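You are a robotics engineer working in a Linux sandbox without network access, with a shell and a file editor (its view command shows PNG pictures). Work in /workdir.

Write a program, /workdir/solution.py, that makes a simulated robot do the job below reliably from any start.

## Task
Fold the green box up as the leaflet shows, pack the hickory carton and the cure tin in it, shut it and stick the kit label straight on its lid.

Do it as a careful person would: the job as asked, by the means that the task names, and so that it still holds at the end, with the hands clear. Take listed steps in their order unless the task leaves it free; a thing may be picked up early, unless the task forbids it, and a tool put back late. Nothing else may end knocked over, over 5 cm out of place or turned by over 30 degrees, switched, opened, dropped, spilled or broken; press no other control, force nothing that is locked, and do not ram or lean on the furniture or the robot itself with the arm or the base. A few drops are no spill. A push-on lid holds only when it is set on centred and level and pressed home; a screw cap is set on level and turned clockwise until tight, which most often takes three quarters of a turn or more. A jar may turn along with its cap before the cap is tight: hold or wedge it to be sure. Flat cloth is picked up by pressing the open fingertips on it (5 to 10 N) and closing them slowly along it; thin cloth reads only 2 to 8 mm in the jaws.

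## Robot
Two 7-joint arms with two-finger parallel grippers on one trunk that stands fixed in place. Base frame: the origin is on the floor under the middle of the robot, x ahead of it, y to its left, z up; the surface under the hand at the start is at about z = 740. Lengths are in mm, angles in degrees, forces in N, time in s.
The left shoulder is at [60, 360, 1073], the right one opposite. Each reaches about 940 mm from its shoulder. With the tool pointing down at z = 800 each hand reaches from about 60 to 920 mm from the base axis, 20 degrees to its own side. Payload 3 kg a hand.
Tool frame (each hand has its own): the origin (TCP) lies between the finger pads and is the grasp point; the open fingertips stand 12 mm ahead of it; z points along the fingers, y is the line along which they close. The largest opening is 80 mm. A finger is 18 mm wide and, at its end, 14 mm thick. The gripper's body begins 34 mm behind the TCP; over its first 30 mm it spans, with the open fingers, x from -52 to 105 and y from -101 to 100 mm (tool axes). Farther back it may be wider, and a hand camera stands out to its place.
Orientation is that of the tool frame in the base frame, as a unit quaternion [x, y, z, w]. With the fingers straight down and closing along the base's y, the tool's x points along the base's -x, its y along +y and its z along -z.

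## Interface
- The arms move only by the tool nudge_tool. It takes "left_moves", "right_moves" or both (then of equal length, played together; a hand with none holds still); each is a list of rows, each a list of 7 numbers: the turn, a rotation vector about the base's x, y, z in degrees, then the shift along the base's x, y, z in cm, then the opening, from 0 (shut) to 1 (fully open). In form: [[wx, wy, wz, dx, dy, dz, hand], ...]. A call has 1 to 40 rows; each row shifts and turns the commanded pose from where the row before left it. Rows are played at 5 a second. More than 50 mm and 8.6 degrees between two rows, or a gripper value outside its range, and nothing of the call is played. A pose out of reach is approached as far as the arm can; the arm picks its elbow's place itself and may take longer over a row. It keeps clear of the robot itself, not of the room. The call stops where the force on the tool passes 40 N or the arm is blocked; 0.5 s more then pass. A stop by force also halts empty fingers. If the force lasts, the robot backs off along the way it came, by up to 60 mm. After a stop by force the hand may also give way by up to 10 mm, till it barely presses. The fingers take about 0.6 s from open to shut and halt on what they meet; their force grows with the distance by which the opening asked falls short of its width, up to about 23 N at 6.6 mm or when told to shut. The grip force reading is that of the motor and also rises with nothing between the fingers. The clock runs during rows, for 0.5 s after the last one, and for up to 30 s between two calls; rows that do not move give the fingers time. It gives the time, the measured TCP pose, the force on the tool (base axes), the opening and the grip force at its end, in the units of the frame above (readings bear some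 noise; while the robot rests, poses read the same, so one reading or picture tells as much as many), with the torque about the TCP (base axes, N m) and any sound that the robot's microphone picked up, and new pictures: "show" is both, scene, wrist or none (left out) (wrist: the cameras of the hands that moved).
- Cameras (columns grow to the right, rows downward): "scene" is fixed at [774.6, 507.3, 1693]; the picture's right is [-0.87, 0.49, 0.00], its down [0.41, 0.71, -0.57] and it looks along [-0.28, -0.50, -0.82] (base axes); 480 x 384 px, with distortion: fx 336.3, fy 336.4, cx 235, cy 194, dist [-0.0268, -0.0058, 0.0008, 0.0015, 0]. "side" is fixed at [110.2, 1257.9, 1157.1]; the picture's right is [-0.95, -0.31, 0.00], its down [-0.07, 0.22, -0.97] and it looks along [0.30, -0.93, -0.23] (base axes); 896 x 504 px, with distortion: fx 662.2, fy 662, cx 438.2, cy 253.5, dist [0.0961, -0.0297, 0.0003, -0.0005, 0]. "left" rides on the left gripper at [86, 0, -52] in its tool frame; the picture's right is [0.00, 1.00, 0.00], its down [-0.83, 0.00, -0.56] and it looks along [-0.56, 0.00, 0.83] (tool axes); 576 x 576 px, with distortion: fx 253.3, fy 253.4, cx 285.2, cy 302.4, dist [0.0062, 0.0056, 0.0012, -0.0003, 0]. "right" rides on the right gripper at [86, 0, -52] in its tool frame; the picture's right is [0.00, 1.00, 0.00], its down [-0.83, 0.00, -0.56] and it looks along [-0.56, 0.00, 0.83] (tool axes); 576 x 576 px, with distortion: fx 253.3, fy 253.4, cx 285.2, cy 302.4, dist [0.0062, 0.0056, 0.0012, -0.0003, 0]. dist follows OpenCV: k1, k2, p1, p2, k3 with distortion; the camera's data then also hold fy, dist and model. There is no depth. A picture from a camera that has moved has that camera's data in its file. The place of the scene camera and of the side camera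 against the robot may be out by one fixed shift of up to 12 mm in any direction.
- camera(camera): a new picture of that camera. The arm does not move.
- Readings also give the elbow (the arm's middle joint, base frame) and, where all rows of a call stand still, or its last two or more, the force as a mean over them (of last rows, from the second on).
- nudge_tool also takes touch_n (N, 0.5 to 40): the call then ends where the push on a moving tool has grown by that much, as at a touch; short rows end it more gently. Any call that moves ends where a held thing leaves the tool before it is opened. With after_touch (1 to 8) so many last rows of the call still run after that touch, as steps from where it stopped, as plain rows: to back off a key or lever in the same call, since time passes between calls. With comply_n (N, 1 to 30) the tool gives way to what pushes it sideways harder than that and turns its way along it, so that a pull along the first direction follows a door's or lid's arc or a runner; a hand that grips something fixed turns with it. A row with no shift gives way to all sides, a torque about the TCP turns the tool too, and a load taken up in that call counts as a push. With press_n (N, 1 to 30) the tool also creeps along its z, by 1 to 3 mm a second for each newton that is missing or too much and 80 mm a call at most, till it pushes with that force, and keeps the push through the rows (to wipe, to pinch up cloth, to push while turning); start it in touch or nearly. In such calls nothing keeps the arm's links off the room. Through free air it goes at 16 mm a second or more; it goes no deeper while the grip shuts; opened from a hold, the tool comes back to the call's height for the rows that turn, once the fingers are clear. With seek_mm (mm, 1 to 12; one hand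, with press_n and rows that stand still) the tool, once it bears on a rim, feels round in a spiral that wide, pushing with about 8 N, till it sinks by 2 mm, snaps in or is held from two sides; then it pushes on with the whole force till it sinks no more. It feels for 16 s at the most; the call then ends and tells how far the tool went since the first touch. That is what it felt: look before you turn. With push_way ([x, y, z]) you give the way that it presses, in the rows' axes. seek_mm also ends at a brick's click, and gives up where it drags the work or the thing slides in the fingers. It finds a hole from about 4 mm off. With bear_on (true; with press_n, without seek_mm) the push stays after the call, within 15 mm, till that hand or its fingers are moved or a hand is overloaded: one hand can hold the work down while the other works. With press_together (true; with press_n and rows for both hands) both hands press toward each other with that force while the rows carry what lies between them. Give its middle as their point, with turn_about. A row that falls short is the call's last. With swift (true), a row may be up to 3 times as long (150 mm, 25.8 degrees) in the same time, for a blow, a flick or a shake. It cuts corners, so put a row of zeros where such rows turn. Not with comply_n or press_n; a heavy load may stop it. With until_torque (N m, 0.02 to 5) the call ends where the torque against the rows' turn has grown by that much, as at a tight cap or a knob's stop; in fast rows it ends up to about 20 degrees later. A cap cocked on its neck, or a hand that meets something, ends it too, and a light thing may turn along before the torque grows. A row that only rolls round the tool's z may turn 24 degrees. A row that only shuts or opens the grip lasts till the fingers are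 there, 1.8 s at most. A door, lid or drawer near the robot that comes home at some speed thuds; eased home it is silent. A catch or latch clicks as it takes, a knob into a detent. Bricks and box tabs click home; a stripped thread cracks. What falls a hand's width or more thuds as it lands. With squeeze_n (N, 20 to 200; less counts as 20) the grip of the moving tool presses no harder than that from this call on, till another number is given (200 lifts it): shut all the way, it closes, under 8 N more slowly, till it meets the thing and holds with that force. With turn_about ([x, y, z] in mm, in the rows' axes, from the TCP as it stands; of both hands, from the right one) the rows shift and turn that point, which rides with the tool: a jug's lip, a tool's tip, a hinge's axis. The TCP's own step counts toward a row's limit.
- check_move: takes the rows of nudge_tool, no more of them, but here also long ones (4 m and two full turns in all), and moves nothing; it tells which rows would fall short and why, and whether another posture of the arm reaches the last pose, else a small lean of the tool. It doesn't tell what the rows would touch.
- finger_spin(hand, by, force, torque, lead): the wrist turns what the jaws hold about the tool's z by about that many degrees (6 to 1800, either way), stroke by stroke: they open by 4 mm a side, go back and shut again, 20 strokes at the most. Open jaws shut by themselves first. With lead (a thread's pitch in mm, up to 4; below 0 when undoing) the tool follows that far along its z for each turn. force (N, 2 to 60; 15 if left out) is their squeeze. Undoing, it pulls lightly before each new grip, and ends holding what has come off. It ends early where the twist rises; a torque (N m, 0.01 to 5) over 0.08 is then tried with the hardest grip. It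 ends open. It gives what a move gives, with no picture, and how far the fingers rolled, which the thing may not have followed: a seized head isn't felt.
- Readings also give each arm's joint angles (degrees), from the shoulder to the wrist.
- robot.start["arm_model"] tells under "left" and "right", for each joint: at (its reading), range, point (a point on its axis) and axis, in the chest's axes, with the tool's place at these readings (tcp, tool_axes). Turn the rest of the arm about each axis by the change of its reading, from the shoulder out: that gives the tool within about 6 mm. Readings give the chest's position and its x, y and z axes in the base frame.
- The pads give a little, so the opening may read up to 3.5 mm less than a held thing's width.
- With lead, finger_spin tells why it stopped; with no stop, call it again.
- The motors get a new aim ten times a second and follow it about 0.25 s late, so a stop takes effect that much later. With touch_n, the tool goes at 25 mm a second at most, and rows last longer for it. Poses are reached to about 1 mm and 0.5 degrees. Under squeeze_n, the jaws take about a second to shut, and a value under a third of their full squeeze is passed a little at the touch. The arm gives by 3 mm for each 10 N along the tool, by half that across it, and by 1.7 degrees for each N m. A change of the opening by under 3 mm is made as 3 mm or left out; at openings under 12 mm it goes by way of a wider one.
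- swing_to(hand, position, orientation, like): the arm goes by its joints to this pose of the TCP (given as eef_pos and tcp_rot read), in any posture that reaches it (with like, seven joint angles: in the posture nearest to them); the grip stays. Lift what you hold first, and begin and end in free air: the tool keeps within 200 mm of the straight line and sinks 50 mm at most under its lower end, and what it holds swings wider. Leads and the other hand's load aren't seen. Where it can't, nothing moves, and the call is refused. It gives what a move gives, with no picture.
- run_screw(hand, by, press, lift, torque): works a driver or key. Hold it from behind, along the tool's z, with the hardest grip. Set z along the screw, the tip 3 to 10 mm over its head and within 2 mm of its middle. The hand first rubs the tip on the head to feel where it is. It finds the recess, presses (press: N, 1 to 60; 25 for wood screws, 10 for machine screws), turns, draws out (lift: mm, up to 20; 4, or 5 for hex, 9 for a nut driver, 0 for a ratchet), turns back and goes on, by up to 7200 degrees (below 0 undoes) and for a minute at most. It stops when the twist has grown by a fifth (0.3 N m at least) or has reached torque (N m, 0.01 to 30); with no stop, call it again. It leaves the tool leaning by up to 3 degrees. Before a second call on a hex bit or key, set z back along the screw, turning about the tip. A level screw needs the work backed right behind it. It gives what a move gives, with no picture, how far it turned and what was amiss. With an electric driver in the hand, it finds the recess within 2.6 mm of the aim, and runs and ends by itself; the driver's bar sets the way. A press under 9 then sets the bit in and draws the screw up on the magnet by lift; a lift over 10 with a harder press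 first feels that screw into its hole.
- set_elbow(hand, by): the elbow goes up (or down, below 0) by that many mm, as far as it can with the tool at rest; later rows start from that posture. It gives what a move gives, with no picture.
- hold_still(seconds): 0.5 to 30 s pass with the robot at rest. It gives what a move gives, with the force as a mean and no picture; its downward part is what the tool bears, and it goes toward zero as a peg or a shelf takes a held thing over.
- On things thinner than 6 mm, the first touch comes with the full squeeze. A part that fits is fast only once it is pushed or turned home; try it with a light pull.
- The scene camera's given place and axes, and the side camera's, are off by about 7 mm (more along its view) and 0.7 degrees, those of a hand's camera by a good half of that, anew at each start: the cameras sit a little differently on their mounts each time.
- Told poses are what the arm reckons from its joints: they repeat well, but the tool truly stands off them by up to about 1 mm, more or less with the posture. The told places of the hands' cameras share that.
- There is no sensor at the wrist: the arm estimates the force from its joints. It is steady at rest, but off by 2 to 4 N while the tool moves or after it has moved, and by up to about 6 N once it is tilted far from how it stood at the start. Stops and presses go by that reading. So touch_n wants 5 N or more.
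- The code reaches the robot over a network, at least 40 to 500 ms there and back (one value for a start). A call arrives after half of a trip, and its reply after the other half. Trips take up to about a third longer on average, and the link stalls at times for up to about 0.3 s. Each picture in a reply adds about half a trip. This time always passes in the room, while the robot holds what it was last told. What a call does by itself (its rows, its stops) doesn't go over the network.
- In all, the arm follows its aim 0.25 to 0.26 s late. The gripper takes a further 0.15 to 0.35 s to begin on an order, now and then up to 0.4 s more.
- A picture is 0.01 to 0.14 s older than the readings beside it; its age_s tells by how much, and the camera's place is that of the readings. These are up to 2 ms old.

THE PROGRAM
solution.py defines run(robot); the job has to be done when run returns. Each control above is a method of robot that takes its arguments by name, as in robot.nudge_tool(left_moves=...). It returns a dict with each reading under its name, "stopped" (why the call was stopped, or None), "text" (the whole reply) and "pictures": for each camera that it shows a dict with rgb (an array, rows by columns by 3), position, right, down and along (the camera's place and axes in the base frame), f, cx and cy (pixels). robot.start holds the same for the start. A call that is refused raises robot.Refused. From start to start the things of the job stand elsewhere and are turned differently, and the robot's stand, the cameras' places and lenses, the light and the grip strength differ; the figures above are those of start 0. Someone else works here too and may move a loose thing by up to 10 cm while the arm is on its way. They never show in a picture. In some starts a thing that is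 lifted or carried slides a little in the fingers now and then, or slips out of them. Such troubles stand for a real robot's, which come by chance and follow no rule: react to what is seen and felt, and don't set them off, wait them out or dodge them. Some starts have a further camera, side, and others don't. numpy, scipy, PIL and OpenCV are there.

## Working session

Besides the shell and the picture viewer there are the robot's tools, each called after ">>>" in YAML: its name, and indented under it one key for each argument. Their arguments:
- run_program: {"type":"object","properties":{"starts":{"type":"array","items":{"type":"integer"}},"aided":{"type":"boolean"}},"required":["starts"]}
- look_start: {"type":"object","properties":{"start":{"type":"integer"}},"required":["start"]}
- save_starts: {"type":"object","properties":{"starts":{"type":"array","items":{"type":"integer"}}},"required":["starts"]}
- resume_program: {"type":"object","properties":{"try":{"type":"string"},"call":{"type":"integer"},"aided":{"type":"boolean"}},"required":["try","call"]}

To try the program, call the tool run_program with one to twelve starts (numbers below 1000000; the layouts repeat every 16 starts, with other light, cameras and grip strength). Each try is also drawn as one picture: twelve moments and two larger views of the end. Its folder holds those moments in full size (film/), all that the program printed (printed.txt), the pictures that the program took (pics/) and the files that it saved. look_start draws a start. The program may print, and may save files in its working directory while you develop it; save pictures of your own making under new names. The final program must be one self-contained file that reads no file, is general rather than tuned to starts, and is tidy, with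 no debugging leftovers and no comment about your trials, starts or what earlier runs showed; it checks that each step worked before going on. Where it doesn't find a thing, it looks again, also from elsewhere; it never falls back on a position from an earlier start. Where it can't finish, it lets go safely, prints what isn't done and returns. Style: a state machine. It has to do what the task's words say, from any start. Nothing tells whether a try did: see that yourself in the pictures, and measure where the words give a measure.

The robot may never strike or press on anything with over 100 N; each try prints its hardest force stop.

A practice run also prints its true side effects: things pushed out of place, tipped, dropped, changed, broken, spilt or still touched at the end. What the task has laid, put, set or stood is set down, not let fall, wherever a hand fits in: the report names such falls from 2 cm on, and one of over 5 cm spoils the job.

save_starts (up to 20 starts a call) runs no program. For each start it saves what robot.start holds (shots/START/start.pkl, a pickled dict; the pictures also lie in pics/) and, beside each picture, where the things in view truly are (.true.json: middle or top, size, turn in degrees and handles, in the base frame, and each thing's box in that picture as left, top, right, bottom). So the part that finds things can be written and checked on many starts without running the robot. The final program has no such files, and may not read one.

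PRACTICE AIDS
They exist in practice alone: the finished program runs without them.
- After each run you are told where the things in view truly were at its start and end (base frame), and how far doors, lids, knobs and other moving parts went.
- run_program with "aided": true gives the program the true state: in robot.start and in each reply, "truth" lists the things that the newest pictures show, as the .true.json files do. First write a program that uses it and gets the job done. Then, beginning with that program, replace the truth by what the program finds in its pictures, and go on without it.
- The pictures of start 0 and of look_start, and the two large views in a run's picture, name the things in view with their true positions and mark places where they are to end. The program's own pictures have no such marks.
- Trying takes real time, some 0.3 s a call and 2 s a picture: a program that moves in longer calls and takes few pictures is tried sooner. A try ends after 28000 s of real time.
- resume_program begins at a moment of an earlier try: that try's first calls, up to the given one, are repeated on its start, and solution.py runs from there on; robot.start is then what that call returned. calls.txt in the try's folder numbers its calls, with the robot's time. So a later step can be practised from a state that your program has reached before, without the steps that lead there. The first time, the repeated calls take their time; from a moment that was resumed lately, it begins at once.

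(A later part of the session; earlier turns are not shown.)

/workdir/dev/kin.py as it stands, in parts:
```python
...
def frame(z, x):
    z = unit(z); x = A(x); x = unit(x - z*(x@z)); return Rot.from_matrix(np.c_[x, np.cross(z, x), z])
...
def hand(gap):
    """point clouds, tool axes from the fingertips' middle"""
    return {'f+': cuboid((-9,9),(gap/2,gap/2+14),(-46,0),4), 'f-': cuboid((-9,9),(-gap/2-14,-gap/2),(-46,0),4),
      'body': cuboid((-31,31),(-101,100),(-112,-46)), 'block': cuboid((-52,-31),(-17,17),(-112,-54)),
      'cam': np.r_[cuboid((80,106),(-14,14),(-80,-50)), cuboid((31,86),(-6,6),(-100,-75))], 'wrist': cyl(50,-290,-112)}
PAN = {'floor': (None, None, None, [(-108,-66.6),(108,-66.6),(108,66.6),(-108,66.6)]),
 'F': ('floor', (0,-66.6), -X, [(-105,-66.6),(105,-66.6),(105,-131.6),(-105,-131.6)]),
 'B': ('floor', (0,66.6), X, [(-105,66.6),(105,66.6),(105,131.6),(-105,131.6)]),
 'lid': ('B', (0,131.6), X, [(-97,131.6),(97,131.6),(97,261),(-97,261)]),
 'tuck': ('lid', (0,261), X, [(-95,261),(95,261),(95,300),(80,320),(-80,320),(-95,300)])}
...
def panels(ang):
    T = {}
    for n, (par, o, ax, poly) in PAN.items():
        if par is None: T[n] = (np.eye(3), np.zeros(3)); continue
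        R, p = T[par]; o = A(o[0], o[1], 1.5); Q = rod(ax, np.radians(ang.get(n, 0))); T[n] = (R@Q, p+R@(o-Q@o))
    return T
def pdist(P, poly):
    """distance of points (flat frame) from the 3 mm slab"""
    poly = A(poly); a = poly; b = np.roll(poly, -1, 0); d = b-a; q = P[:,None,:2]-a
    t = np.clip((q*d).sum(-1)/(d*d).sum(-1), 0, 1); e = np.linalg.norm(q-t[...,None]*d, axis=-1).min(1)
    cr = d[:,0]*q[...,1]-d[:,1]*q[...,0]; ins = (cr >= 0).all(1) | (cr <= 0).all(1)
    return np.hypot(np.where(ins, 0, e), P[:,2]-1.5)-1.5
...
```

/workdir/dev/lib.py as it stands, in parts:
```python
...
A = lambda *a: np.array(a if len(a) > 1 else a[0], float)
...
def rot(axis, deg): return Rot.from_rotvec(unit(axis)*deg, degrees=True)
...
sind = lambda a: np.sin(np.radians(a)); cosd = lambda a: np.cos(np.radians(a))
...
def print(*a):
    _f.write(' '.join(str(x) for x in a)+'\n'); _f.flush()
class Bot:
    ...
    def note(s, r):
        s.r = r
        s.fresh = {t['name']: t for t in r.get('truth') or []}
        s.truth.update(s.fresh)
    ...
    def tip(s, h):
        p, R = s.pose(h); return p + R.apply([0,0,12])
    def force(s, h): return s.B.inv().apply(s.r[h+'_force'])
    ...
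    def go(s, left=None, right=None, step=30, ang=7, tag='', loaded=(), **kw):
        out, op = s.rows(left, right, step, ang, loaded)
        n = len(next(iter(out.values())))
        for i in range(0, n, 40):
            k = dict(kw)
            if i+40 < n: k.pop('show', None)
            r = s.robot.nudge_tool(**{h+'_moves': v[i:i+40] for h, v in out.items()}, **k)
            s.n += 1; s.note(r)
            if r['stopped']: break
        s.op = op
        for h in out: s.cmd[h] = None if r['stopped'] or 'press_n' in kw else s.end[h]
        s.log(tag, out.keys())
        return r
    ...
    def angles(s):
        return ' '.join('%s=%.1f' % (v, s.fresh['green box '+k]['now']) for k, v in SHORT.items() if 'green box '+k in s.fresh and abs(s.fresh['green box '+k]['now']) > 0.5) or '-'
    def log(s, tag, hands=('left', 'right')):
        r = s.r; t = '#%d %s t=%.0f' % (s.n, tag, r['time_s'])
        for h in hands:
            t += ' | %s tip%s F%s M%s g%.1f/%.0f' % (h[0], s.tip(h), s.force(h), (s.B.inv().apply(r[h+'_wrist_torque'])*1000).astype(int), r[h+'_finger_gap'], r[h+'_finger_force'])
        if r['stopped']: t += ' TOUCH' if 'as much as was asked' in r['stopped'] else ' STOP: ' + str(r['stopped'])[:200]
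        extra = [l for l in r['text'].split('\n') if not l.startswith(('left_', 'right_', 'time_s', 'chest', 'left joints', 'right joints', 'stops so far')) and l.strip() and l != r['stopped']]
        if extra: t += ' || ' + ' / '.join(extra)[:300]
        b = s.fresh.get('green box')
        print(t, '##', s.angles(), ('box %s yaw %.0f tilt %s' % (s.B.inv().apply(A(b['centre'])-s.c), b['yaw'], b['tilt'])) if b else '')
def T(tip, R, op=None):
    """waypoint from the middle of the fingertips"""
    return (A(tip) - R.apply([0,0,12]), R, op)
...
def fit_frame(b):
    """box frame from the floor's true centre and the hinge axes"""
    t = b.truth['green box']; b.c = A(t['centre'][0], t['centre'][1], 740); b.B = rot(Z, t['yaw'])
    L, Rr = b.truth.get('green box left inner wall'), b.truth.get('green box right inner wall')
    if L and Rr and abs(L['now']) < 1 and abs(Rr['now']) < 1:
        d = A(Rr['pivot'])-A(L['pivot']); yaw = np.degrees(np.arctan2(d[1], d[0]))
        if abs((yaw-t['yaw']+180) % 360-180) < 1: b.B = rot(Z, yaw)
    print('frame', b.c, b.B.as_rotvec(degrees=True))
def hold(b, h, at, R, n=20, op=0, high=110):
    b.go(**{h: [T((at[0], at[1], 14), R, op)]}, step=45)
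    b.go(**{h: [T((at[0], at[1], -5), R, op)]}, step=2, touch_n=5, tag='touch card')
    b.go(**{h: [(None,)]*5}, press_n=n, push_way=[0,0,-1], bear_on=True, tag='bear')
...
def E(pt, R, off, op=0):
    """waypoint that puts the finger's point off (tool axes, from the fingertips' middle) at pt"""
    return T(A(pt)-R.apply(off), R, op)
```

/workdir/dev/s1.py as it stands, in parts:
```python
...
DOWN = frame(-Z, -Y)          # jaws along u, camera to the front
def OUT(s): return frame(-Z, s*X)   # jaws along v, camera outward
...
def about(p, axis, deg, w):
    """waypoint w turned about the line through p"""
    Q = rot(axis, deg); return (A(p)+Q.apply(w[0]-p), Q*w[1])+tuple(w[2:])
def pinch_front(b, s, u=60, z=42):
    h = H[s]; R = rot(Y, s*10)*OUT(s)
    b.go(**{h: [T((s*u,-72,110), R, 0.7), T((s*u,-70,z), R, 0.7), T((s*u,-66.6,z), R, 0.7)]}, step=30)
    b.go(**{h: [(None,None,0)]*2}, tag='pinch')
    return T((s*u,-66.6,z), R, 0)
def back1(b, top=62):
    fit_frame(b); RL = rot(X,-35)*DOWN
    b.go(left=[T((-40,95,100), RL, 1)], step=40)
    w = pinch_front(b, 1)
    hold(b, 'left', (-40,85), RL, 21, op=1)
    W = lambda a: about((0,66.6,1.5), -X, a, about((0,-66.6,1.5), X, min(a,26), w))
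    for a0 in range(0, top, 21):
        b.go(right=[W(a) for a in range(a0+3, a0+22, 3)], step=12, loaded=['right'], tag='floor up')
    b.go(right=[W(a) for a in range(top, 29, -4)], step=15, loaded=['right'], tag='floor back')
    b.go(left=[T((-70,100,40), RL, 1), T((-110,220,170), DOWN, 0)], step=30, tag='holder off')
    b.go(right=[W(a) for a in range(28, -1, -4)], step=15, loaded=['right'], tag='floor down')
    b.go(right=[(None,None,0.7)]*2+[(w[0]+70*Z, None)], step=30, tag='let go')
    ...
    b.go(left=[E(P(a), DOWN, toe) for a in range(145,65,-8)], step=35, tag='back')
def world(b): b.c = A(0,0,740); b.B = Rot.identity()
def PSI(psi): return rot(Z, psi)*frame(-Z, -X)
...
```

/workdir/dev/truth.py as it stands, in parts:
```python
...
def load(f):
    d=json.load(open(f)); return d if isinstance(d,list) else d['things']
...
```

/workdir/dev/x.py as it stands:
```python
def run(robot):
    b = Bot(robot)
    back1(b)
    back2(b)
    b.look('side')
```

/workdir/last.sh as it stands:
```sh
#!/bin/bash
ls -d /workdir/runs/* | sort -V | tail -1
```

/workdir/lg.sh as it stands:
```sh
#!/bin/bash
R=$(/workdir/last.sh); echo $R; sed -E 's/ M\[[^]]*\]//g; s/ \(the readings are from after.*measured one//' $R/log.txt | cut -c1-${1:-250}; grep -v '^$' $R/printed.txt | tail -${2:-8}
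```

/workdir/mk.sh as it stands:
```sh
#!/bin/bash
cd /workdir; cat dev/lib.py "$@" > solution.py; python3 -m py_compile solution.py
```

View /workdir/tmp/a.png

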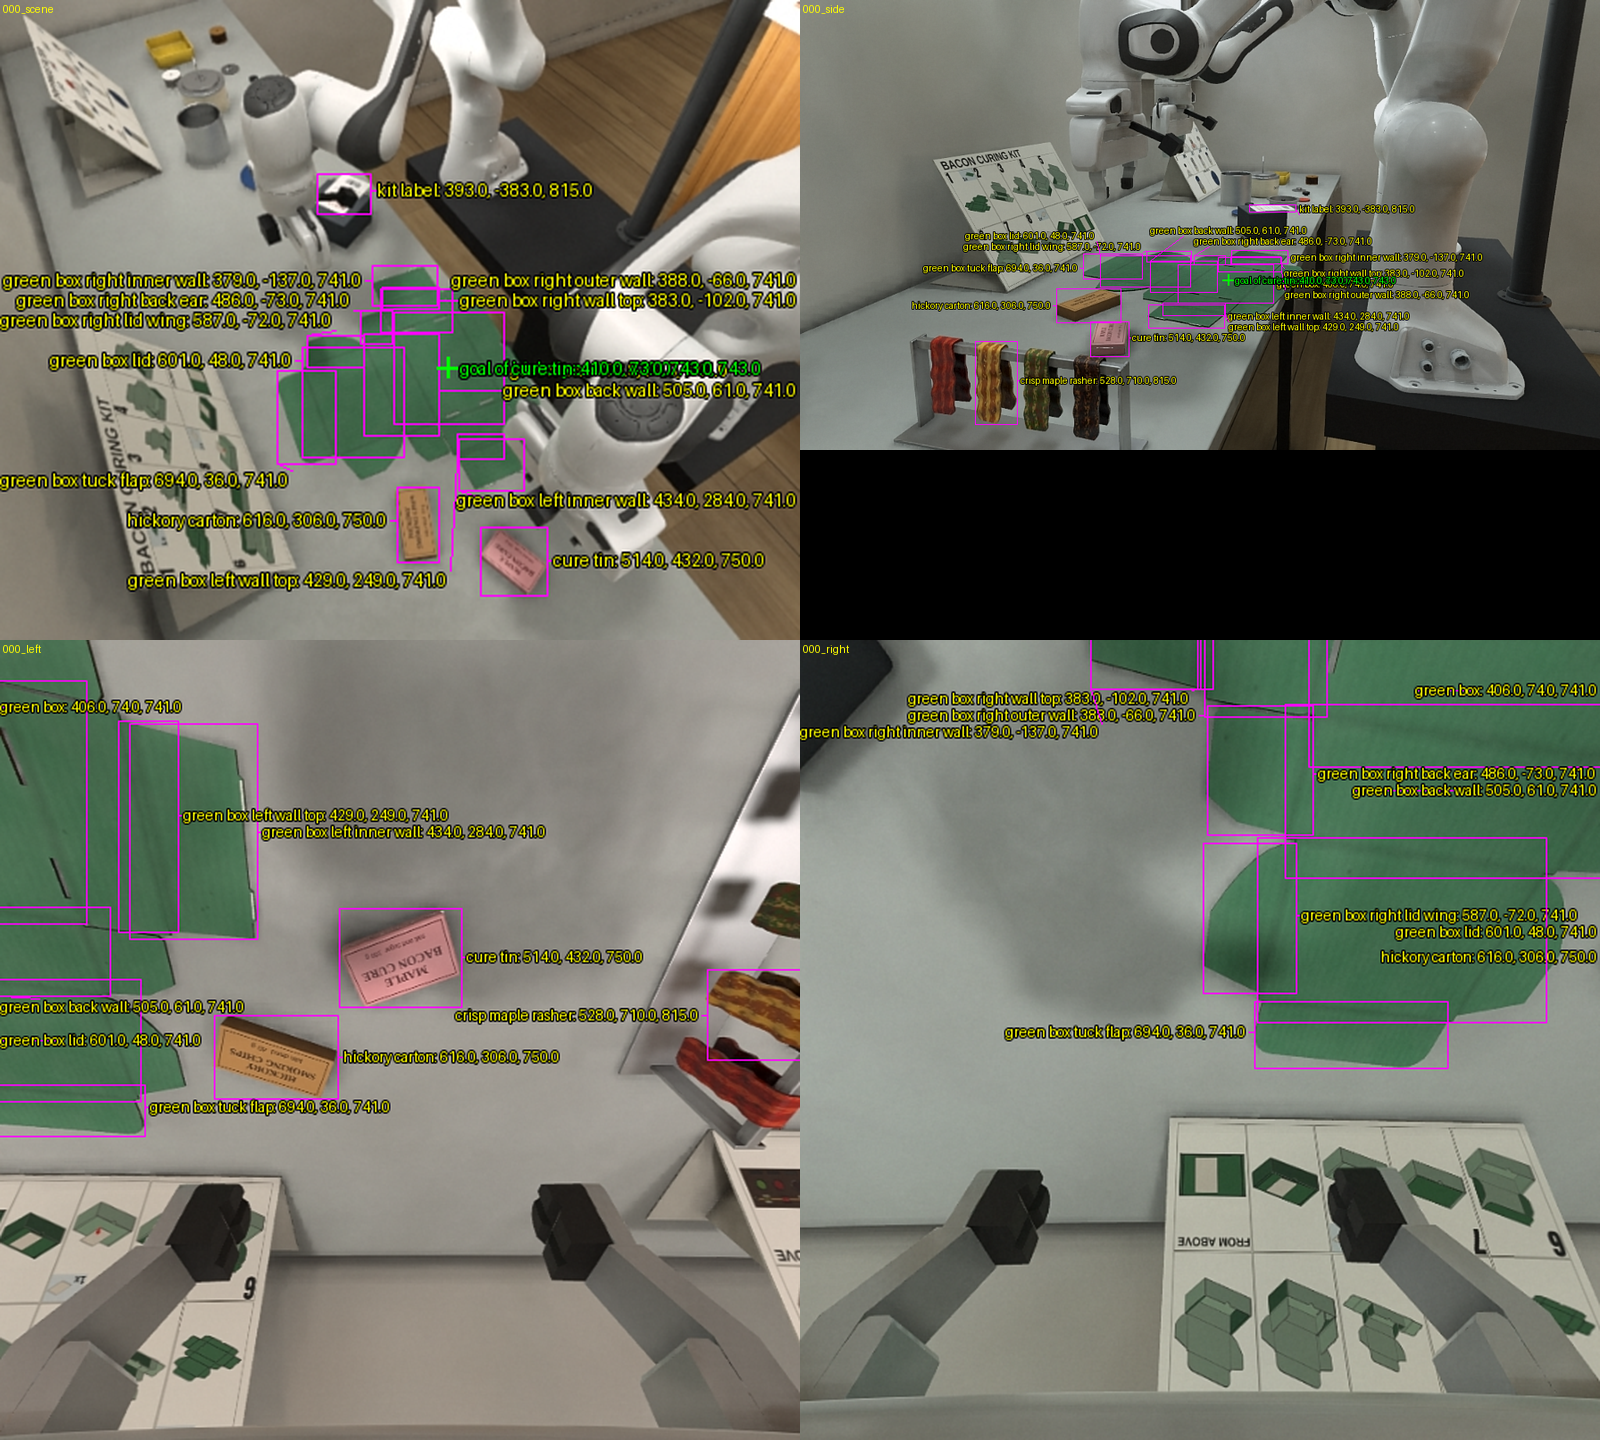

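```bash
cd /workdir && sed -E 's/ \(the readings are from after.*measured one//' runs/035_start13/log.txt | sed -n '18,50p' | cut -c1-230; echo; sed -E 's/ \(the readings are from after.*measured one//' runs/037_start13/log.txt | cut -c1-330 | head -30
```

```text
#16  t=43 | l tip[-40.5 120.0 130.8] F[2.0 -0.3 0.0] M[159 175 -159] g80.0/0 | r tip[30.0 -75.2 110.6] F[-1.3 0.6 -1.0] M[-48 -200 49] g0.0/16 ## - box [0.0 0.0 2.0] yaw -62 tilt 0
#17  t=45 | r tip[29.3 -74.2 8.5] F[-1.0 0.4 1.0] M[-41 -57 0] g0.0/16 ## - box [0.0 0.0 2.0] yaw -62 tilt 0
#18  t=46 | r tip[29.6 -76.1 3.4] F[-1.7 0.9 -0.6] M[24 -103 219] g0.0/16 ## - box [0.0 0.0 2.0] yaw -62 tilt 0
#19 level t=48 | r tip[29.6 -75.9 3.3] F[-2.0 -1.3 6.1] M[-83 -159 279] g0.0/16 ## - box [0.0 0.0 2.0] yaw -62 tilt 0
#20  t=50 | r tip[21.1 -152.8 5.1] F[-1.5 0.3 0.3] M[-45 -66 -39] g0.0/15 ## - box [0.0 0.0 2.0] yaw -62 tilt 0
#21  t=51 | l tip[-22.0 21.8 14.6] F[1.0 -0.1 1.0] M[428 193 -119] g80.0/0 ## - box [0.0 0.0 2.0] yaw -62 tilt 0
#22 touch card t=53 | l tip[-21.8 22.2 8.3] F[1.9 -1.3 2.5] M[424 229 39] g80.0/0 TOUCH ## - box [0.0 0.0 1.0] yaw -62 tilt 0
#23 bear t=55 | l tip[-21.8 22.1 8.0] F[-2.3 -6.1 20.1] M[344 270 89] g80.0/0 ## - box [0.0 0.0 1.0] yaw -62 tilt 0
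frame [489.0 161.0 740.0] [-0.0 -0.0 -62.4]
#24  t=57 | r tip[20.0 -150.8 0.7] F[-1.4 1.6 -0.3] M[-127 -136 20] g0.0/16 ## - box [0.0 0.0 1.0] yaw -62 tilt 0
#25 push 12.0 t=59 | r tip[19.9 -141.6 0.3] F[0.2 -5.5 2.5] M[-102 -262 -50] g0.0/16 ## - box [0.0 2.2 1.0] yaw -62 tilt 0
#26 push 13.5 t=60 | r tip[20.1 -140.8 0.5] F[1.0 -8.1 2.1] M[-30 -209 -70] g0.0/16 ## - box [0.0 2.2 1.0] yaw -62 tilt 0
edge -127.5533494455842 r0 61.9466505544158
#27 arc t=64 | r tip[20.6 -122.5 43.6] F[1.7 -9.2 2.8] M[-91 -110 -50] g0.0/16 ## F=42.6 box [0.5 3.1 1.0] yaw -62 tilt 0
#28 off t=66 | r tip[29.8 -138.1 8.1] F[-2.8 -1.5 0.2] M[148 -212 130] g0.0/16 ## F=17.1 box [1.0 4.0 1.0] yaw -62 tilt 0
#29 over t=71 | r tip[30.0 -35.6 41.8] F[0.0 -1.3 3.0] M[-74 -164 90] g0.0/16 ## F=129.6 box [1.4 4.9 1.0] yaw -62 tilt 0
#30 over 138 t=72 | r tip[29.6 -31.4 38.5] F[-0.3 -1.6 4.3] M[-79 -173 20] g0.0/16 ## F=134.9 LFe=-1.2 RFe=-1.2 box [1.4 4.9 1.0] yaw -62 tilt 0
#31 over 144 t=74 | r tip[29.7 -28.3 35.0] F[-2.1 -4.1 7.8] M[53 -242 50] g0.0/16 ## F=139.6 LFe=-9.0 RFe=-9.0 box [1.4 4.9 1.0] yaw -62 tilt 0
#32 back t=77 | r tip[31.0 -132.2 101.4] F[-1.0 0.5 0.3] M[-15 -116 0] g0.0/16 ## F=75.3 LFe=-0.9 RFe=-0.9 box [1.4 4.9 1.0] yaw -62 tilt 0
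#33 free t=79 | l tip[-24.0 35.5 122.0] F[1.1 -1.1 0.0] M[292 129 -50] g80.0/0 ## F=75.3 LFe=-0.9 RFe=-0.9 box [1.4 4.9 1.0] yaw -62 tilt 0
#34  t=82 | l tip[30.7 289.6 99.9] F[2.5 -1.4 2.0] M[265 357 40] g0.0/14 | r tip[221.6 0.2 130.5] F[-1.0 -0.3 -0.7] M[67 -260 60] g79.8/0 ## RFe=-0.9 box [1.4 4.9 1.0] yaw -62 tilt 0
#35  t=84 | l tip[30.3 300.0 8.5] F[0.1 -1.5 0.7] M[326 21 0] g0.0/14 ## RFe=-0.9 box [1.4 4.9 1.0] yaw -62 tilt 0
#36  t=85 | l tip[29.9 300.2 3.5] F[1.4 -0.7 0.8] M[51 142 -70] g0.0/15 ## RFe=-0.9 box [1.4 4.9 1.0] yaw -62 tilt 0
#37 level t=87 | l tip[29.9 300.5 3.2] F[0.1 -2.6 6.3] M[-55 175 -110] g0.0/15 ## RFe=-0.9 box [1.4 4.9 2.0] yaw -62 tilt 0
#38  t=88 | l tip[40.0 340.8 4.2] F[-0.7 -1.7 1.6] M[350 -149 50] g0.0/15 ## RFe=-0.9 box [1.4 4.9 1.0] yaw -62 tilt 0
#39  t=90 | r tip[221.6 0.1 14.0] F[-1.5 -0.9 -0.2] M[144 -154 10] g79.8/0 ## F=75.3 RFe=-0.9 box [1.4 4.9 1.0] yaw -62 tilt 0
#40 touch card t=92 | r tip[222.1 1.0 5.2] F[-2.3 -0.4 -0.6] M[-26 -245 180] g79.8/0 TOUCH ## F=75.3 RFe=-0.9 box [1.0 6.2 2.0] yaw -62 tilt 0
#41 bear t=94 | r tip[222.2 1.0 4.9] F[-3.1 -6.4 18.9] M[-216 -371 70] g79.6/0 ## F=75.3 RFe=-0.9 box [1.0 6.2 2.0] yaw -62 tilt 0
frame [495.0 163.0 740.0] [-0.0 -0.0 -61.5]
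#42  t=96 | l tip[40.0 339.4 0.1] F[1.1 -2.4 1.4] M[379 -12 -40] g0.0/14 ## F=75.3 RFe=-0.9 box [0.0 0.0 2.0] yaw -62 tilt 0
#43 push 9.0 t=98 | l tip[39.6 331.8 0.9] F[0.3 1.1 -0.3] M[280 348 -140] g0.0/14 ## F=75.3 RFe=-0.9 box [0.0 0.0 2.0] yaw -62 tilt 0
edge 318.54740770367636 r0 251.85259229632365
#44 arc t=100 | l tip[39.3 327.5 44.4] F[-1.4 2.1 -0.9] M[152 -242 -90] g0.0/15 ## F=75.3 lid=5.5 tuck=1.1 RFe=-0.9 box [0.0 0.0 2.0] yaw -62 tilt 0

frame [494.0 162.0 740.0] [-0.0 -0.0 -62.0]
#1  t=80 | l tip[-40.0 94.5 99.7] F[0.3 -1.4 0.0] M[340 22 -10] g80.0/0 ## F=75.3 LFe=-0.9 RFe=-0.9 box [0.0 0.0 1.0] yaw -62 tilt 0
#2  t=84 | r tip[58.5 -66.8 41.2] F[-1.7 -0.0 -0.7] M[4 -161 70] g55.6/0 ## F=75.3 RFe=-0.9 box [0.0 0.0 1.0] yaw -62 tilt 0
#3 pinch t=87 | r tip[58.6 -66.5 42.4] F[-1.6 0.0 1.3] M[99 -154 10] g2.8/21 ## F=89.8 RFe=-0.9 box [1.4 0.4 2.0] yaw -62 tilt 0
#4  t=88 | l tip[-39.3 85.6 14.1] F[-0.2 0.2 1.2] M[238 -126 -20] g80.0/0 ## F=89.9 RFe=-0.9 box [1.4 0.4 2.0] yaw -62 tilt 0
#5 touch card t=90 | l tip[-39.8 84.4 8.3] F[0.4 0.3 1.4] M[371 -152 80] g79.8/0 TOUCH ## F=89.9 RFe=-0.9 box [0.9 -0.5 1.0] yaw -62 tilt 0
#6 bear t=92 | l tip[-39.6 84.5 7.9] F[-4.5 -6.3 23.7] M[266 -96 90] g79.8/0 ## F=89.5 RFe=-0.9 box [1.4 0.4 2.0] yaw -62 tilt 0
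#7 floor up t=94 | r tip[60.0 -58.2 90.1] F[-2.4 2.7 -4.6] M[160 -209 60] g2.8/21 ## F=68.1 B=20.6 RFe=-0.9 LO=1.2 RO=1.0 box [2.3 4.4 25.0] yaw -62 tilt 21
#8 floor up t=96 | r tip[59.8 -22.6 130.1] F[-4.1 1.6 -4.9] M[-23 -214 120] g2.8/21 ## F=62.3 B=41.2 RFe=-0.9 LO=1.2 RO=1.0 box [2.2 16.9 46.0] yaw -62 tilt 42
#9 floor up t=98 | r tip[59.9 -22.5 130.1] F[-4.8 2.1 -5.5] M[123 -235 40] g2.8/21 || right hand out of reach, approached as far as the arm can: row 1 (row 1: the arm would meet the other arm; short by 7.0 mm and 3.0 degrees) ## F=62.4 B=41.2 RFe=-0.9 LO=1.2 RO=1.0 box [2.2 16.9 46.0] yaw -62 tilt 42
#10 floor back t=100 | r tip[58.3 -93.5 89.5] F[-8.9 16.1 -7.9] M[316 -236 -70] g6.6/21 ## F=34.9 B=23.0 RFe=-0.9 LO=1.0 RO=0.9 box [4.4 -4.6 28.0] yaw -65 tilt 23
#11 holder off t=103 | l tip[-113.7 222.6 163.3] F[2.5 -0.6 0.3] M[327 403 -90] g0.0/16 ## F=52.8 B=19.3 lid=0.6 LFe=-0.9 RFe=-0.9 box [2.1 -23.8 26.0] yaw -62 tilt 20
#12 floor down t=106 | r tip[59.7 -117.2 32.7] F[1.2 -1.6 21.9] M[195 -36 200] g3.2/21 ## F=65.0 B=14.5 LFe=-0.9 RFe=-0.9 box [2.7 -35.4 2.0] yaw -62 tilt 0
#13 let go t=109 | r tip[60.7 -64.2 103.9] F[-1.1 0.0 0.9] M[-91 -87 -10] g56.4/0 ## F=66.9 B=15.7 LFe=-0.9 RFe=-0.9 box [3.1 -19.8 20.0] yaw -60 tilt 16
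frame [478.0 150.0 740.0] [-0.0 -0.0 -60.0]
#14  t=111 | l tip[30.1 324.3 183.8] F[0.6 -1.6 -0.3] M[304 66 -90] g0.0/16 | r tip[220.8 0.7 129.5] F[-2.3 -0.5 -0.3] M[51 -330 30] g80.0/0 ## F=67.0 RFe=-0.9 box [3.7 2.5 20.0] yaw -58 tilt 16
#15  t=113 | r tip[221.7 -0.6 14.6] F[-1.4 0.4 0.7] M[-122 -171 50] g80.0/0 ## F=67.0 B=14.6 RFe=-0.9 box [3.6 0.2 5.0] yaw -58 tilt 3
#16 touch card t=115 | r tip[222.3 0.2 5.3] F[-1.1 -0.3 1.5] M[40 -150 80] g80.0/0 TOUCH ## F=67.0 B=14.5 RFe=-0.9 box [3.6 0.2 2.0] yaw -58 tilt 0
#17 bear t=117 | r tip[222.3 0.7 4.9] F[-1.4 -5.1 18.5] M[-126 -319 40] g80.0/0 ## F=67.0 B=14.5 RFe=-0.9 box [4.1 1.1 2.0] yaw -58 tilt 0
#18 behind t=120 | l tip[30.6 294.0 90.1] F[1.0 -1.1 0.9] M[338 46 -130] g0.0/17 ## B=14.5 RFe=-0.9 box [4.1 1.1 2.0] yaw -58 tilt 0
#19 arc 50 t=122 | l tip[30.4 237.5 160.1] F[0.8 -0.4 -0.3] M[250 74 90] g0.0/16 ## B=14.5 RFe=-0.9 box [4.1 1.1 2.0] yaw -58 tilt 0
#20 arc 70 t=124 | l tip[30.4 161.8 207.7] F[1.4 1.0 -0.5] M[259 150 -160] g0.0/17 ## F=67.0 B=14.5 RFe=-0.9 box [4.1 1.1 2.0] yaw -58 tilt 0
#21 arc 90 t=125 | l tip[30.2 75.0 225.4] F[0.3 0.4 -0.3] M[235 48 -10] g0.0/16 ## F=67.0 B=14.5 RFe=-0.9 box [4.1 1.1 2.0] yaw -58 tilt 0
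#22 arc 110 t=127 | l tip[30.9 -2.7 212.0] F[1.6 0.2 1.9] M[81 160 -20] g0.0/16 ## F=67.0 B=14.5 LFe=-0.9 RFe=-0.9 box [4.1 1.1 2.0] yaw -58 tilt 0
#23 arc 130 t=129 | l tip[31.0 -71.4 172.6] F[-1.1 -0.7 0.7] M[320 -104 -110] g0.0/16 ## F=67.0 B=14.5 LFe=-0.9 RFe=-0.9 box [4.1 1.1 2.0] yaw -58 tilt 0
#24 arc 150 t=130 | l tip[30.7 -122.7 111.1] F[1.0 0.3 2.3] M[148 17 -140] g0.0/16 ## F=67.0 B=14.5 LFe=-0.9 RFe=-0.9 box [4.1 1.1 2.0] yaw -58 tilt 0
#25 back t=134 | l tip[29.8 150.2 215.5] F[1.7 -2.6 3.0] M[555 222 -10] g0.0/16 ## F=67.0 B=14.5 RFe=-0.9 box [4.1 1.1 2.0] yaw -58 tilt 0
```

```bash
cd /workdir && python3 -c "
import json
d=json.load(open('shots/13/pics/'+[f for f in __import__('os').listdir('shots/13/pics') if f.endswith('scene.true.json')][0]))
d=d if isinstance(d,list) else d['things']
for t in d:
    if 'green' in t['name'] or 'label' in t['name']: print({k:v for k,v in t.items() if k not in ('box',)})
" | cut -c1-420 | head -16
```

```text
{'name': 'green box', 'centre': [557.0, 101.0, 741.0], 'size': [216.0, 133.0, 3.0], 'yaw': -84.0, 'tilt': 0, 'foot_top_z': [740.0, 743.0]}
{'name': 'green box inside', 'top': [561.0, 101.0, 743.0], 'size': [172.0, 106.0], 'yaw': -84.0}
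{'name': 'kit label', 'centre': [673.0, -256.0, 815.0], 'size': [76.0, 114.0, 0.0], 'yaw': -63.0, 'tilt': 0, 'foot_top_z': [814.0, 816.0]}
{'name': 'green box right wall top', 'centre': [577.0, -75.0, 741.0], 'moves': 'turns', 'axis': [-0.99, -0.11, 0.0], 'pivot': [577.0, -72.0, 741.0], 'now': 0.0, 'shut_open': [90.0, 0.0]}
{'name': 'green box right inner wall', 'centre': [581.0, -110.0, 741.0], 'handles': [[583.0, -134.0, 741.0]], 'moves': 'turns', 'axis': [-0.99, -0.11, 0.0], 'pivot': [577.0, -78.0, 741.0], 'now': 0.0, 'shut_open': [90.0, 0.0]}
{'name': 'green box right outer wall', 'centre': [573.0, -40.0, 741.0], 'moves': 'turns', 'axis': [-0.99, -0.11, 0.0], 'pivot': [569.0, -7.0, 741.0], 'now': 0.0, 'shut_open': [90.0, 0.0]}
{'name': 'green box right front ear', 'centre': [475.0, -44.0, 741.0], 'handles': [[482.0, -68.0, 741.0]], 'moves': 'turns', 'axis': [-0.99, -0.11, 0.0], 'pivot': [470.0, -15.0, 741.0], 'now': -0.0, 'shut_open': [90.0, 0.0]}
{'name': 'green box right back ear', 'centre': [669.0, -23.0, 741.0], 'handles': [[668.0, -48.0, 741.0]], 'moves': 'turns', 'axis': [-0.99, -0.11, 0.0], 'pivot': [668.0, 7.0, 741.0], 'now': 0.0, 'shut_open': [90.0, 0.0]}
{'name': 'label feeder', 'centre': [697.0, -245.0, 777.0], 'size': [120.0, 118.0, 75.0], 'yaw': -63.0, 'tilt': 0, 'foot_top_z': [740.0, 815.0]}
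{'name': 'green box front wall', 'centre': [459.0, 90.0, 741.0], 'moves': 'turns', 'axis': [-0.11, 0.99, 0.0], 'pivot': [491.0, 93.0, 741.0], 'now': 0.0, 'shut_open': [90.0, 0.0]}
{'name': 'green box back wall', 'centre': [656.0, 111.0, 741.0], 'moves': 'turns', 'axis': [0.11, -0.99, 0.0], 'pivot': [624.0, 108.0, 741.0], 'now': -0.0, 'shut_open': [90.0, 0.0]}
{'name': 'green box left inner wall', 'centre': [534.0, 311.0, 741.0], 'handles': [[531.0, 336.0, 741.0]], 'moves': 'turns', 'axis': [0.99, 0.11, 0.0], 'pivot': [538.0, 280.0, 741.0], 'now': 0.0, 'shut_open': [90.0, 0.0]}
{'name': 'green box right lid wing', 'centre': [767.0, 2.0, 741.0], 'handles': [[784.0, -20.0, 741.0]], 'moves': 'turns', 'axis': [-0.99, -0.11, 0.0], 'pivot': [762.0, 26.0, 741.0], 'now': 0.0, 'shut_open': [90.0, 0.0]}
{'name': 'green box left wall top', 'centre': [538.0, 276.0, 741.0], 'moves': 'turns', 'axis': [0.99, 0.11, 0.0], 'pivot': [538.0, 273.0, 741.0], 'now': 0.0, 'shut_open': [90.0, 0.0]}
```

```bash
cd /workdir && python3 - <<'E'
import re
s=open('dev/lib.py').read()
s=s.replace("""            s.n += 1; s.note(r)
            if r['stopped']: break
""","""            s.n += 1; s.note(r)
            if not r['stopped'] and 'out of reach' in r['text']: r['stopped'] = 'short'
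            if r['stopped']: break
""")
s=s.replace("""t += ' | %s tip%s F%s M%s g%.1f/%.0f' % (h[0], s.tip(h), s.force(h), (s.B.inv().apply(r[h+'_wrist_torque'])*1000).astype(int), r[h+'_finger_gap'], r[h+'_finger_force'])""",
"""t += ' | %s%s F%s g%.1f' % (h[0], s.tip(h), s.force(h), r[h+'_finger_gap'])""")
s=s.replace("""('box %s yaw %.0f tilt %s' % (s.B.inv().apply(A(b['centre'])-s.c), b['yaw'], b['tilt']))""","""('box%s y%.0f t%s' % (s.B.inv().apply(A(b['centre'])-s.c).round().astype(int), b['yaw'], b['tilt']))""")
s=s.replace("'%s=%.1f' % (v, s.fresh['green box '+k]['now'])","'%s=%.0f' % (v, s.fresh['green box '+k]['now'])").replace("['now']) > 0.5)","['now']) > 1.5)")
s=s.replace("        b = s.fresh.get('green box')\n        print(t,","        b = s.fresh.get('green box')\n        if tag or r['stopped']: print(t,")
open('dev/lib.py','w').write(s)
s=open('dev/s1.py').read()
a=s.index('def back1'); e=s.index('def world')
s=s[:a]+'''def back1(b, top=78):
    fit_frame(b); RL = rot(Y,-15)*OUT(-1)
    b.go(left=[T((-60,197,110), RL, 1)], step=40)
    w = pinch_front(b, 1)
    hold(b, 'left', (-60,197), RL, 21, op=1)
    W = lambda a: about((0,66.6,1.5), -X, a, about((0,-66.6,1.5), X, min(a*0.75,44), w))
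    for a0 in range(0, top, 26):
        b.go(right=[W(a) for a in np.linspace(a0, a0+26, 7)[1:]], step=14, loaded=['right'], tag='floor up')
    b.go(right=[W(a) for a in range(top, 39, -6)], step=20, loaded=['right'], tag='floor back')
    b.go(left=[T((-65,197,40), RL, 1), T((-220,260,170), RL, 0)], step=40, tag='holder off')
    b.go(right=[W(a) for a in range(36, -1, -6)], step=20, loaded=['right'], tag='floor down')
    b.go(right=[(None,None,0.7)]*2+[(w[0]+70*Z, None)], step=30, tag='let go')
def back2(b, a0=36, U=0):
    fit_frame(b); RH = rot(Y,12)*OUT(1); toe = A(9,0,0); L = 252
    def P(a):
        o = np.interp(a, [a0, 90], [34, 24])
        return A(U, 66.6+L*cosd(a), L*sind(a)-o) if a < 90 else A(U, 66.6+(L-o)*cosd(a), (L-o)*sind(a))
    st = P(a0)+A(0,30,0)
    b.go(left=[E(st+60*Z, DOWN, toe)], right=[T((222,0,130), RH, 1)], step=45)
    hold(b, 'right', (222,0), RH, 20, op=1)
    b.go(left=[E(st, DOWN, toe), E(P(a0), DOWN, toe)], step=20, tag='behind')
    for a1 in range(a0, 150, 20):
        b.go(left=[E(P(a), DOWN, toe) for a in range(a1+5,a1+21,5)], step=25, loaded=['left'], tag='arc %d' % (a1+20))
    b.go(left=[E(P(a), DOWN, toe) for a in range(145,55,-8)], step=35, tag='back')
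'''+s[e:]
open('dev/s1.py','w').write(s)
E
./mk.sh dev/s1.py dev/x.py
```

```text
(no output)
```

>>> resume_program:
  try: "035_start13"
  call: 33
  aided: true

```text
start 13: the program ran to its end; ended at 139 s after 26 calls; force stops 0; side effects: ck box right inner is still touched; picture: runs/038_start13/film.png
truly, at the start (base frame, mm): green box middle [557.0, 101.0, 741.0], turned -84.0 degrees; hickory carton middle [721.0, 413.0, 750.0], turned -80.0 degrees; green box inside top [561.0, 101.0, 743.0], turned -84.0 degrees; cure tin middle [501.0, 439.0, 750.0], turned 119.0 degrees; kit label middle [673.0, -256.0, 815.0], turned -63.0 degrees; green box right wall top middle [577.0, -75.0, 741.0], turned to 0.0 degrees (shut 90.0, open 0.0); green box right inner wall middle [581.0, -110.0, 741.0], turned to 0.0 degrees (shut 90.0, open 0.0); green box right outer wall middle [573.0, -40.0, 741.0], turned to 0.0 degrees (shut 90.0, open 0.0); green box right front ear middle [475.0, -44.0, 741.0], turned to -0.0 degrees (shut 90.0, open 0.0); green box right back ear middle [669.0, -23.0, 741.0], turned to 0.0 degrees (shut 90.0, open 0.0); label feeder middle [697.0, -245.0, 777.0], turned -63.0 degrees; green box front wall middle [459.0, 90.0, 741.0], turned to 0.0 degrees (shut 90.0, open 0.0); green box back wall middle [656.0, 111.0, 741.0], turned to -0.0 degrees (shut 90.0, open 0.0); green box left inner wall middle [534.0, 311.0, 741.0], turned to 0.0 degrees (shut 90.0, open 0.0); green box right lid wing middle [767.0, 2.0, 741.0], turned to 0.0 degrees (shut 90.0, open 0.0); green box left wall top middle [538.0, 276.0, 741.0], turned to 0.0 degrees (shut 90.0, open 0.0)
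truly, at the end (base frame, mm): green box middle [490.0, 157.0, 742.0], turned -60.0 degrees; hickory carton middle [620.0, 515.0, 750.0], turned -90.0 degrees; green box inside top [493.0, 159.0, 743.0], turned -60.0 degrees; cure tin middle [480.0, 516.0, 750.0], turned 90.0 degrees; kit label middle [673.0, -256.0, 815.0], turned -63.0 degrees; green box right inner wall middle [595.0, -27.0, 741.0], turned to 0.1 degrees (shut 90.0, open 0.0); green box right wall top middle [578.0, 4.0, 741.0], turned to -0.1 degrees (shut 90.0, open 0.0); green box right outer wall middle [560.0, 35.0, 742.0], turned to 0.0 degrees (shut 90.0, open 0.0); green box tuck flap middle [600.0, 220.0, 956.0], turned to 1.4 degrees (shut 90.0, open 0.0); green box right front ear middle [492.0, 3.0, 772.0], turned to -0.9 degrees (shut 90.0, open 0.0); green box right back ear middle [626.0, 80.0, 770.0], turned to -1.4 degrees (shut 90.0, open 0.0); green box lid middle [583.0, 210.0, 864.0], turned to 11.5 degrees (shut 90.0, open 0.0); green box right lid wing middle [643.0, 105.0, 866.0], turned to 0.3 degrees (shut 90.0, open 0.0); green box left lid wing middle [523.0, 316.0, 866.0], turned to 0.2 degrees (shut 90.0, open 0.0); green box back wall middle [559.0, 197.0, 771.0], turned to 65.8 degrees (shut 90.0, open 0.0); label feeder middle [697.0, -245.0, 777.0], turned -63.0 degrees
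truly, parts that move: green box right wall top turns from 90 (shut) to 0 (open) degrees: 0 at the start, -0.1 to 0.2 on the way, -0.1 at the end; green box right inner wall turns from 90 (shut) to 0 (open) degrees: 0 at the start, 0 to 0.4 on the way, 0.1 at the end; green box right outer wall turns from 90 (shut) to 0 (open) degrees: 0 at the start, -0.9 to 0.4 on the way, 0 at the end; green box right front ear turns from 90 (shut) to 0 (open) degrees: -0 at the start, -0.9 to -0 on the way, -0.9 at the end; green box right back ear turns from 90 (shut) to 0 (open) degrees: 0 at the start, -1.4 to 0.1 on the way, -1.4 at the end; green box front wall turns from 90 (shut) to 0 (open) degrees: 0 at the start, 0 to 90.1 on the way, 75.3 at the end; green box back wall turns from 90 (shut) to 0 (open) degrees: -0 at the start, -0 to 96.2 on the way, 65.8 at the end; green box left inner wall turns from 90 (shut) to 0 (open) degrees: 0 at the start, 0 to 0 on the way, 0 at the end
```

```bash
cd /workdir && ./lg.sh
```

```text
/workdir/runs/038_start13
frame [494.0 162.0 740.0] [-0.0 -0.0 -62.0]
#3 pinch t=89 | r[59.1 -66.5 42.2] F[-1.5 0.8 2.4] g2.8 ## F=90 box[1 0 2] y-62 t0
#5 touch card t=93 | l[-60.5 197.4 5.4] F[0.9 0.1 3.1] g80.0 TOUCH ## F=90 box[1 0 2] y-62 t0
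#6 bear t=95 | l[-60.5 197.5 5.0] F[-1.9 -5.7 20.5] g80.0 ## F=90 box[1 0 2] y-62 t0
#7 floor up t=97 | r[60.5 -50.8 101.9] F[-0.2 -2.9 -1.1] g2.8 ## F=77 B=9 lid=12 box[2 7 38] y-62 t21
#8 floor up t=99 | r[61.3 -10.0 148.9] F[0.4 -7.3 2.8] g5.0 ## F=70 B=23 lid=19 box[4 22 67] y-62 t42
#9 floor up t=101 | r[61.4 43.3 167.5] F[-2.5 -3.2 1.6] g3.0 STOP: short || right hand out of reach, approached as far as the arm can: row 6 (row 6: the arm is stretched; short by 14.0 mm and 4.0 degrees) ## F=52 B=63 lid=6 box[3 45 71] y-62 t70
#10 floor back t=102 | r[61.4 43.3 167.5] F[-2.8 -3.2 1.6] g3.0 STOP: short || right hand out of reach, approached as far as the arm can: row 1 (row 1: the arm is stretched; short by 19.0 mm and 4.0 degrees) ## F=52 B=63 lid=6 box[3 45 71] y-62 t70
#11 holder off t=105 | l[-220.2 258.6 162.1] F[1.9 -1.9 -0.7] g0.0 ## F=69 B=38 box[3 70 79] y-62 t50
#12 floor down t=108 | r[60.2 -66.8 41.8] F[-0.6 -0.8 3.1] g2.8 ## F=90 B=25 box[2 -1 1] y-62 t0
#13 let go t=111 | r[60.1 -67.0 111.2] F[-1.6 1.2 -0.7] g56.4 ## F=75 B=25 box[2 -1 2] y-62 t0
frame [494.0 160.0 740.0] [-0.0 -0.0 -62.0]
#16 touch card t=118 | r[221.6 -0.3 5.3] F[-3.1 -0.9 0.1] g80.0 TOUCH ## F=75 lid=5 box[0 0 2] y-62 t0
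#17 bear t=120 | r[221.7 0.5 5.0] F[-1.9 -8.0 20.2] g80.0 ## F=75 lid=5 box[-1 0 2] y-62 t0
#18 behind t=122 | l[-4.4 287.1 119.9] F[-5.2 14.0 8.3] g0.0 ## B=25 lid=8 box[1 -5 2] y-60 t0
#19 arc 56 t=124 | l[-0.7 220.3 184.0] F[-0.6 6.4 8.1] g0.0 ## B=38 lid=19 tuck=6 box[0 -6 1] y-60 t0
#20 arc 76 t=126 | l[1.7 137.7 221.4] F[5.3 2.3 7.2] g0.0 ## B=52 lid=28 tuck=7 box[0 -6 2] y-60 t0
#21 arc 96 t=128 | l[0.1 51.3 226.7] F[1.1 1.1 1.6] g0.0 ## B=75 lid=27 tuck=4 box[0 -6 2] y-60 t0
#22 arc 116 t=130 | l[0.1 -24.2 205.1] F[1.7 -1.6 3.3] g0.0 ## F=75 B=96 lid=26 tuck=3 box[0 -6 2] y-60 t0
#23 arc 136 t=132 | l[0.4 -88.4 158.3] F[0.8 2.4 2.0] g0.0 ## F=75 lid=24 tuck=3 box[0 -6 2] y-60 t0
#24 arc 156 t=134 | l[0.5 -132.4 92.2] F[1.5 0.0 4.3] g0.0 ## F=75 lid=28 tuck=3 box[0 -6 2] y-60 t0
#25 back t=138 | l[0.8 213.5 181.4] F[0.3 -2.2 0.4] g0.0 ## B=66 lid=12 box[1 -5 2] y-60 t0
```

```bash
cd /workdir && cat > tmp/k2.py <<'E'
import sys; sys.path.insert(0,'/workdir/dev')
from kin import *
import kin
DOWN = frame(-Z, -Y); OUT = lambda s: frame(-Z, s*X)
HC = {}
def mind(tip,R,gap,ang,skip):
    T = panels(ang); best=(99,'')
    if gap not in HC: HC[gap]={k:(v[::2] if k[0]!='f' else v) for k,v in hand(gap).items()}
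    for k,C in HC[gap].items():
        P=R.apply(C)+tip
        best=min(best,(P[:,2].min()-3,k+'-table'))
        for n in ('B','lid','tuck','Rw','RBe','RFe','F'):
            if k[0]=='f' and n in skip: continue
            Q,p=T[n]; best=min(best,(pdist((P-p)@Q,PAN[n][3]).min(),k+'-'+n))
    return best
# right back ear, closed fingers: tip middle 14 mm behind the ear at radius r, height h along the hinge
for al in (0,30,60,90,120,150):
    res=[]
    for yaw in (0,-30,-60,-90,-120):
      for lean in (0,15,25,35,45):
        for ld in (0,-30,-60,-90):
          if lean==0 and ld: continue
          w=99,''
          for B in (70,85):
            ang={'B':B,'lid':8,'F':90,'RBe':al,'RFe':85}
            Q,p=panels(ang)['RBe']; tip=Q@A(105+46,66.6+38,1.5-15)+p
            d=rot(Z,ld).apply(X); R=rot(np.cross(Z,d),lean)*rot(Z,yaw)*OUT(1)
            w=min(w,mind(tip,R,0,ang,('RBe',)))
          res.append((round(w[0]),yaw,lean,ld,w[1]))
    res.sort(reverse=True); print(al,tip.round(),res[:7])
E
time python3 tmp/k2.py
```

```text
0 [151.  85.  38.] [(0, 0, 35, 0, 'block-Rw'), (0, -30, 35, -30, 'block-Rw'), (-1, 0, 45, -30, 'cam-table'), (-1, 0, 35, -30, 'block-Rw'), (-1, 0, 35, -60, 'body-Rw'), (-1, 0, 35, -90, 'body-Rw'), (-1, 0, 25, 0, 'block-Rw')]
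30 [152.  60.  40.] [(7, 0, 45, -30, 'cam-table'), (7, -60, 45, -30, 'cam-table'), (7, -90, 45, -60, 'cam-table'), (5, -90, 35, -60, 'block-Rw'), (3, 0, 35, -30, 'body-Rw'), (3, -30, 45, 0, 'block-Rw'), (2, 0, 45, 0, 'cam-table')]
60 [141.  38.  42.] [(16, -90, 35, -60, 'block-Rw'), (11, -30, 35, -30, 'block-Rw'), (9, -60, 45, -30, 'cam-table'), (9, -90, 45, -60, 'cam-table'), (9, -90, 25, -90, 'block-Rw'), (8, -90, 35, -30, 'block-Rw'), (6, -60, 35, -30, 'block-Rw')]
90 [120.  24.  43.] [(13, -90, 35, -30, 'block-Rw'), (11, -60, 35, -30, 'f+-RFe'), (10, -60, 45, -30, 'cam-table'), (10, -90, 25, -60, 'cam-F'), (9, -90, 35, -60, 'cam-RFe'), (9, -90, 15, -90, 'cam-F'), (8, -60, 25, -60, 'f+-RFe')]
120 [95. 23. 43.] [(12, -60, 35, -30, 'f+-RFe'), (9, -90, 15, -90, 'cam-F'), (8, -60, 45, -30, 'f+-RFe'), (8, -60, 25, -60, 'body-Rw'), (8, -90, 15, -60, 'block-Rw'), (7, -90, 25, -30, 'block-Rw'), (6, -60, 25, -30, 'block-Rw')]
150 [73. 34. 42.] [(2, -60, 45, -30, 'body-RFe'), (0, -60, 35, -60, 'body-Rw'), (0, -90, 35, -90, 'cam-F'), (0, -90, 25, -90, 'cam-F'), (0, -90, 15, -90, 'block-lid'), (-1, 0, 45, 0, 'wrist-Rw'), (-1, 0, 45, -30, 'body-Rw')]
real	0m8.631s
user	0m8.385s
sys	0m0.141s
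```

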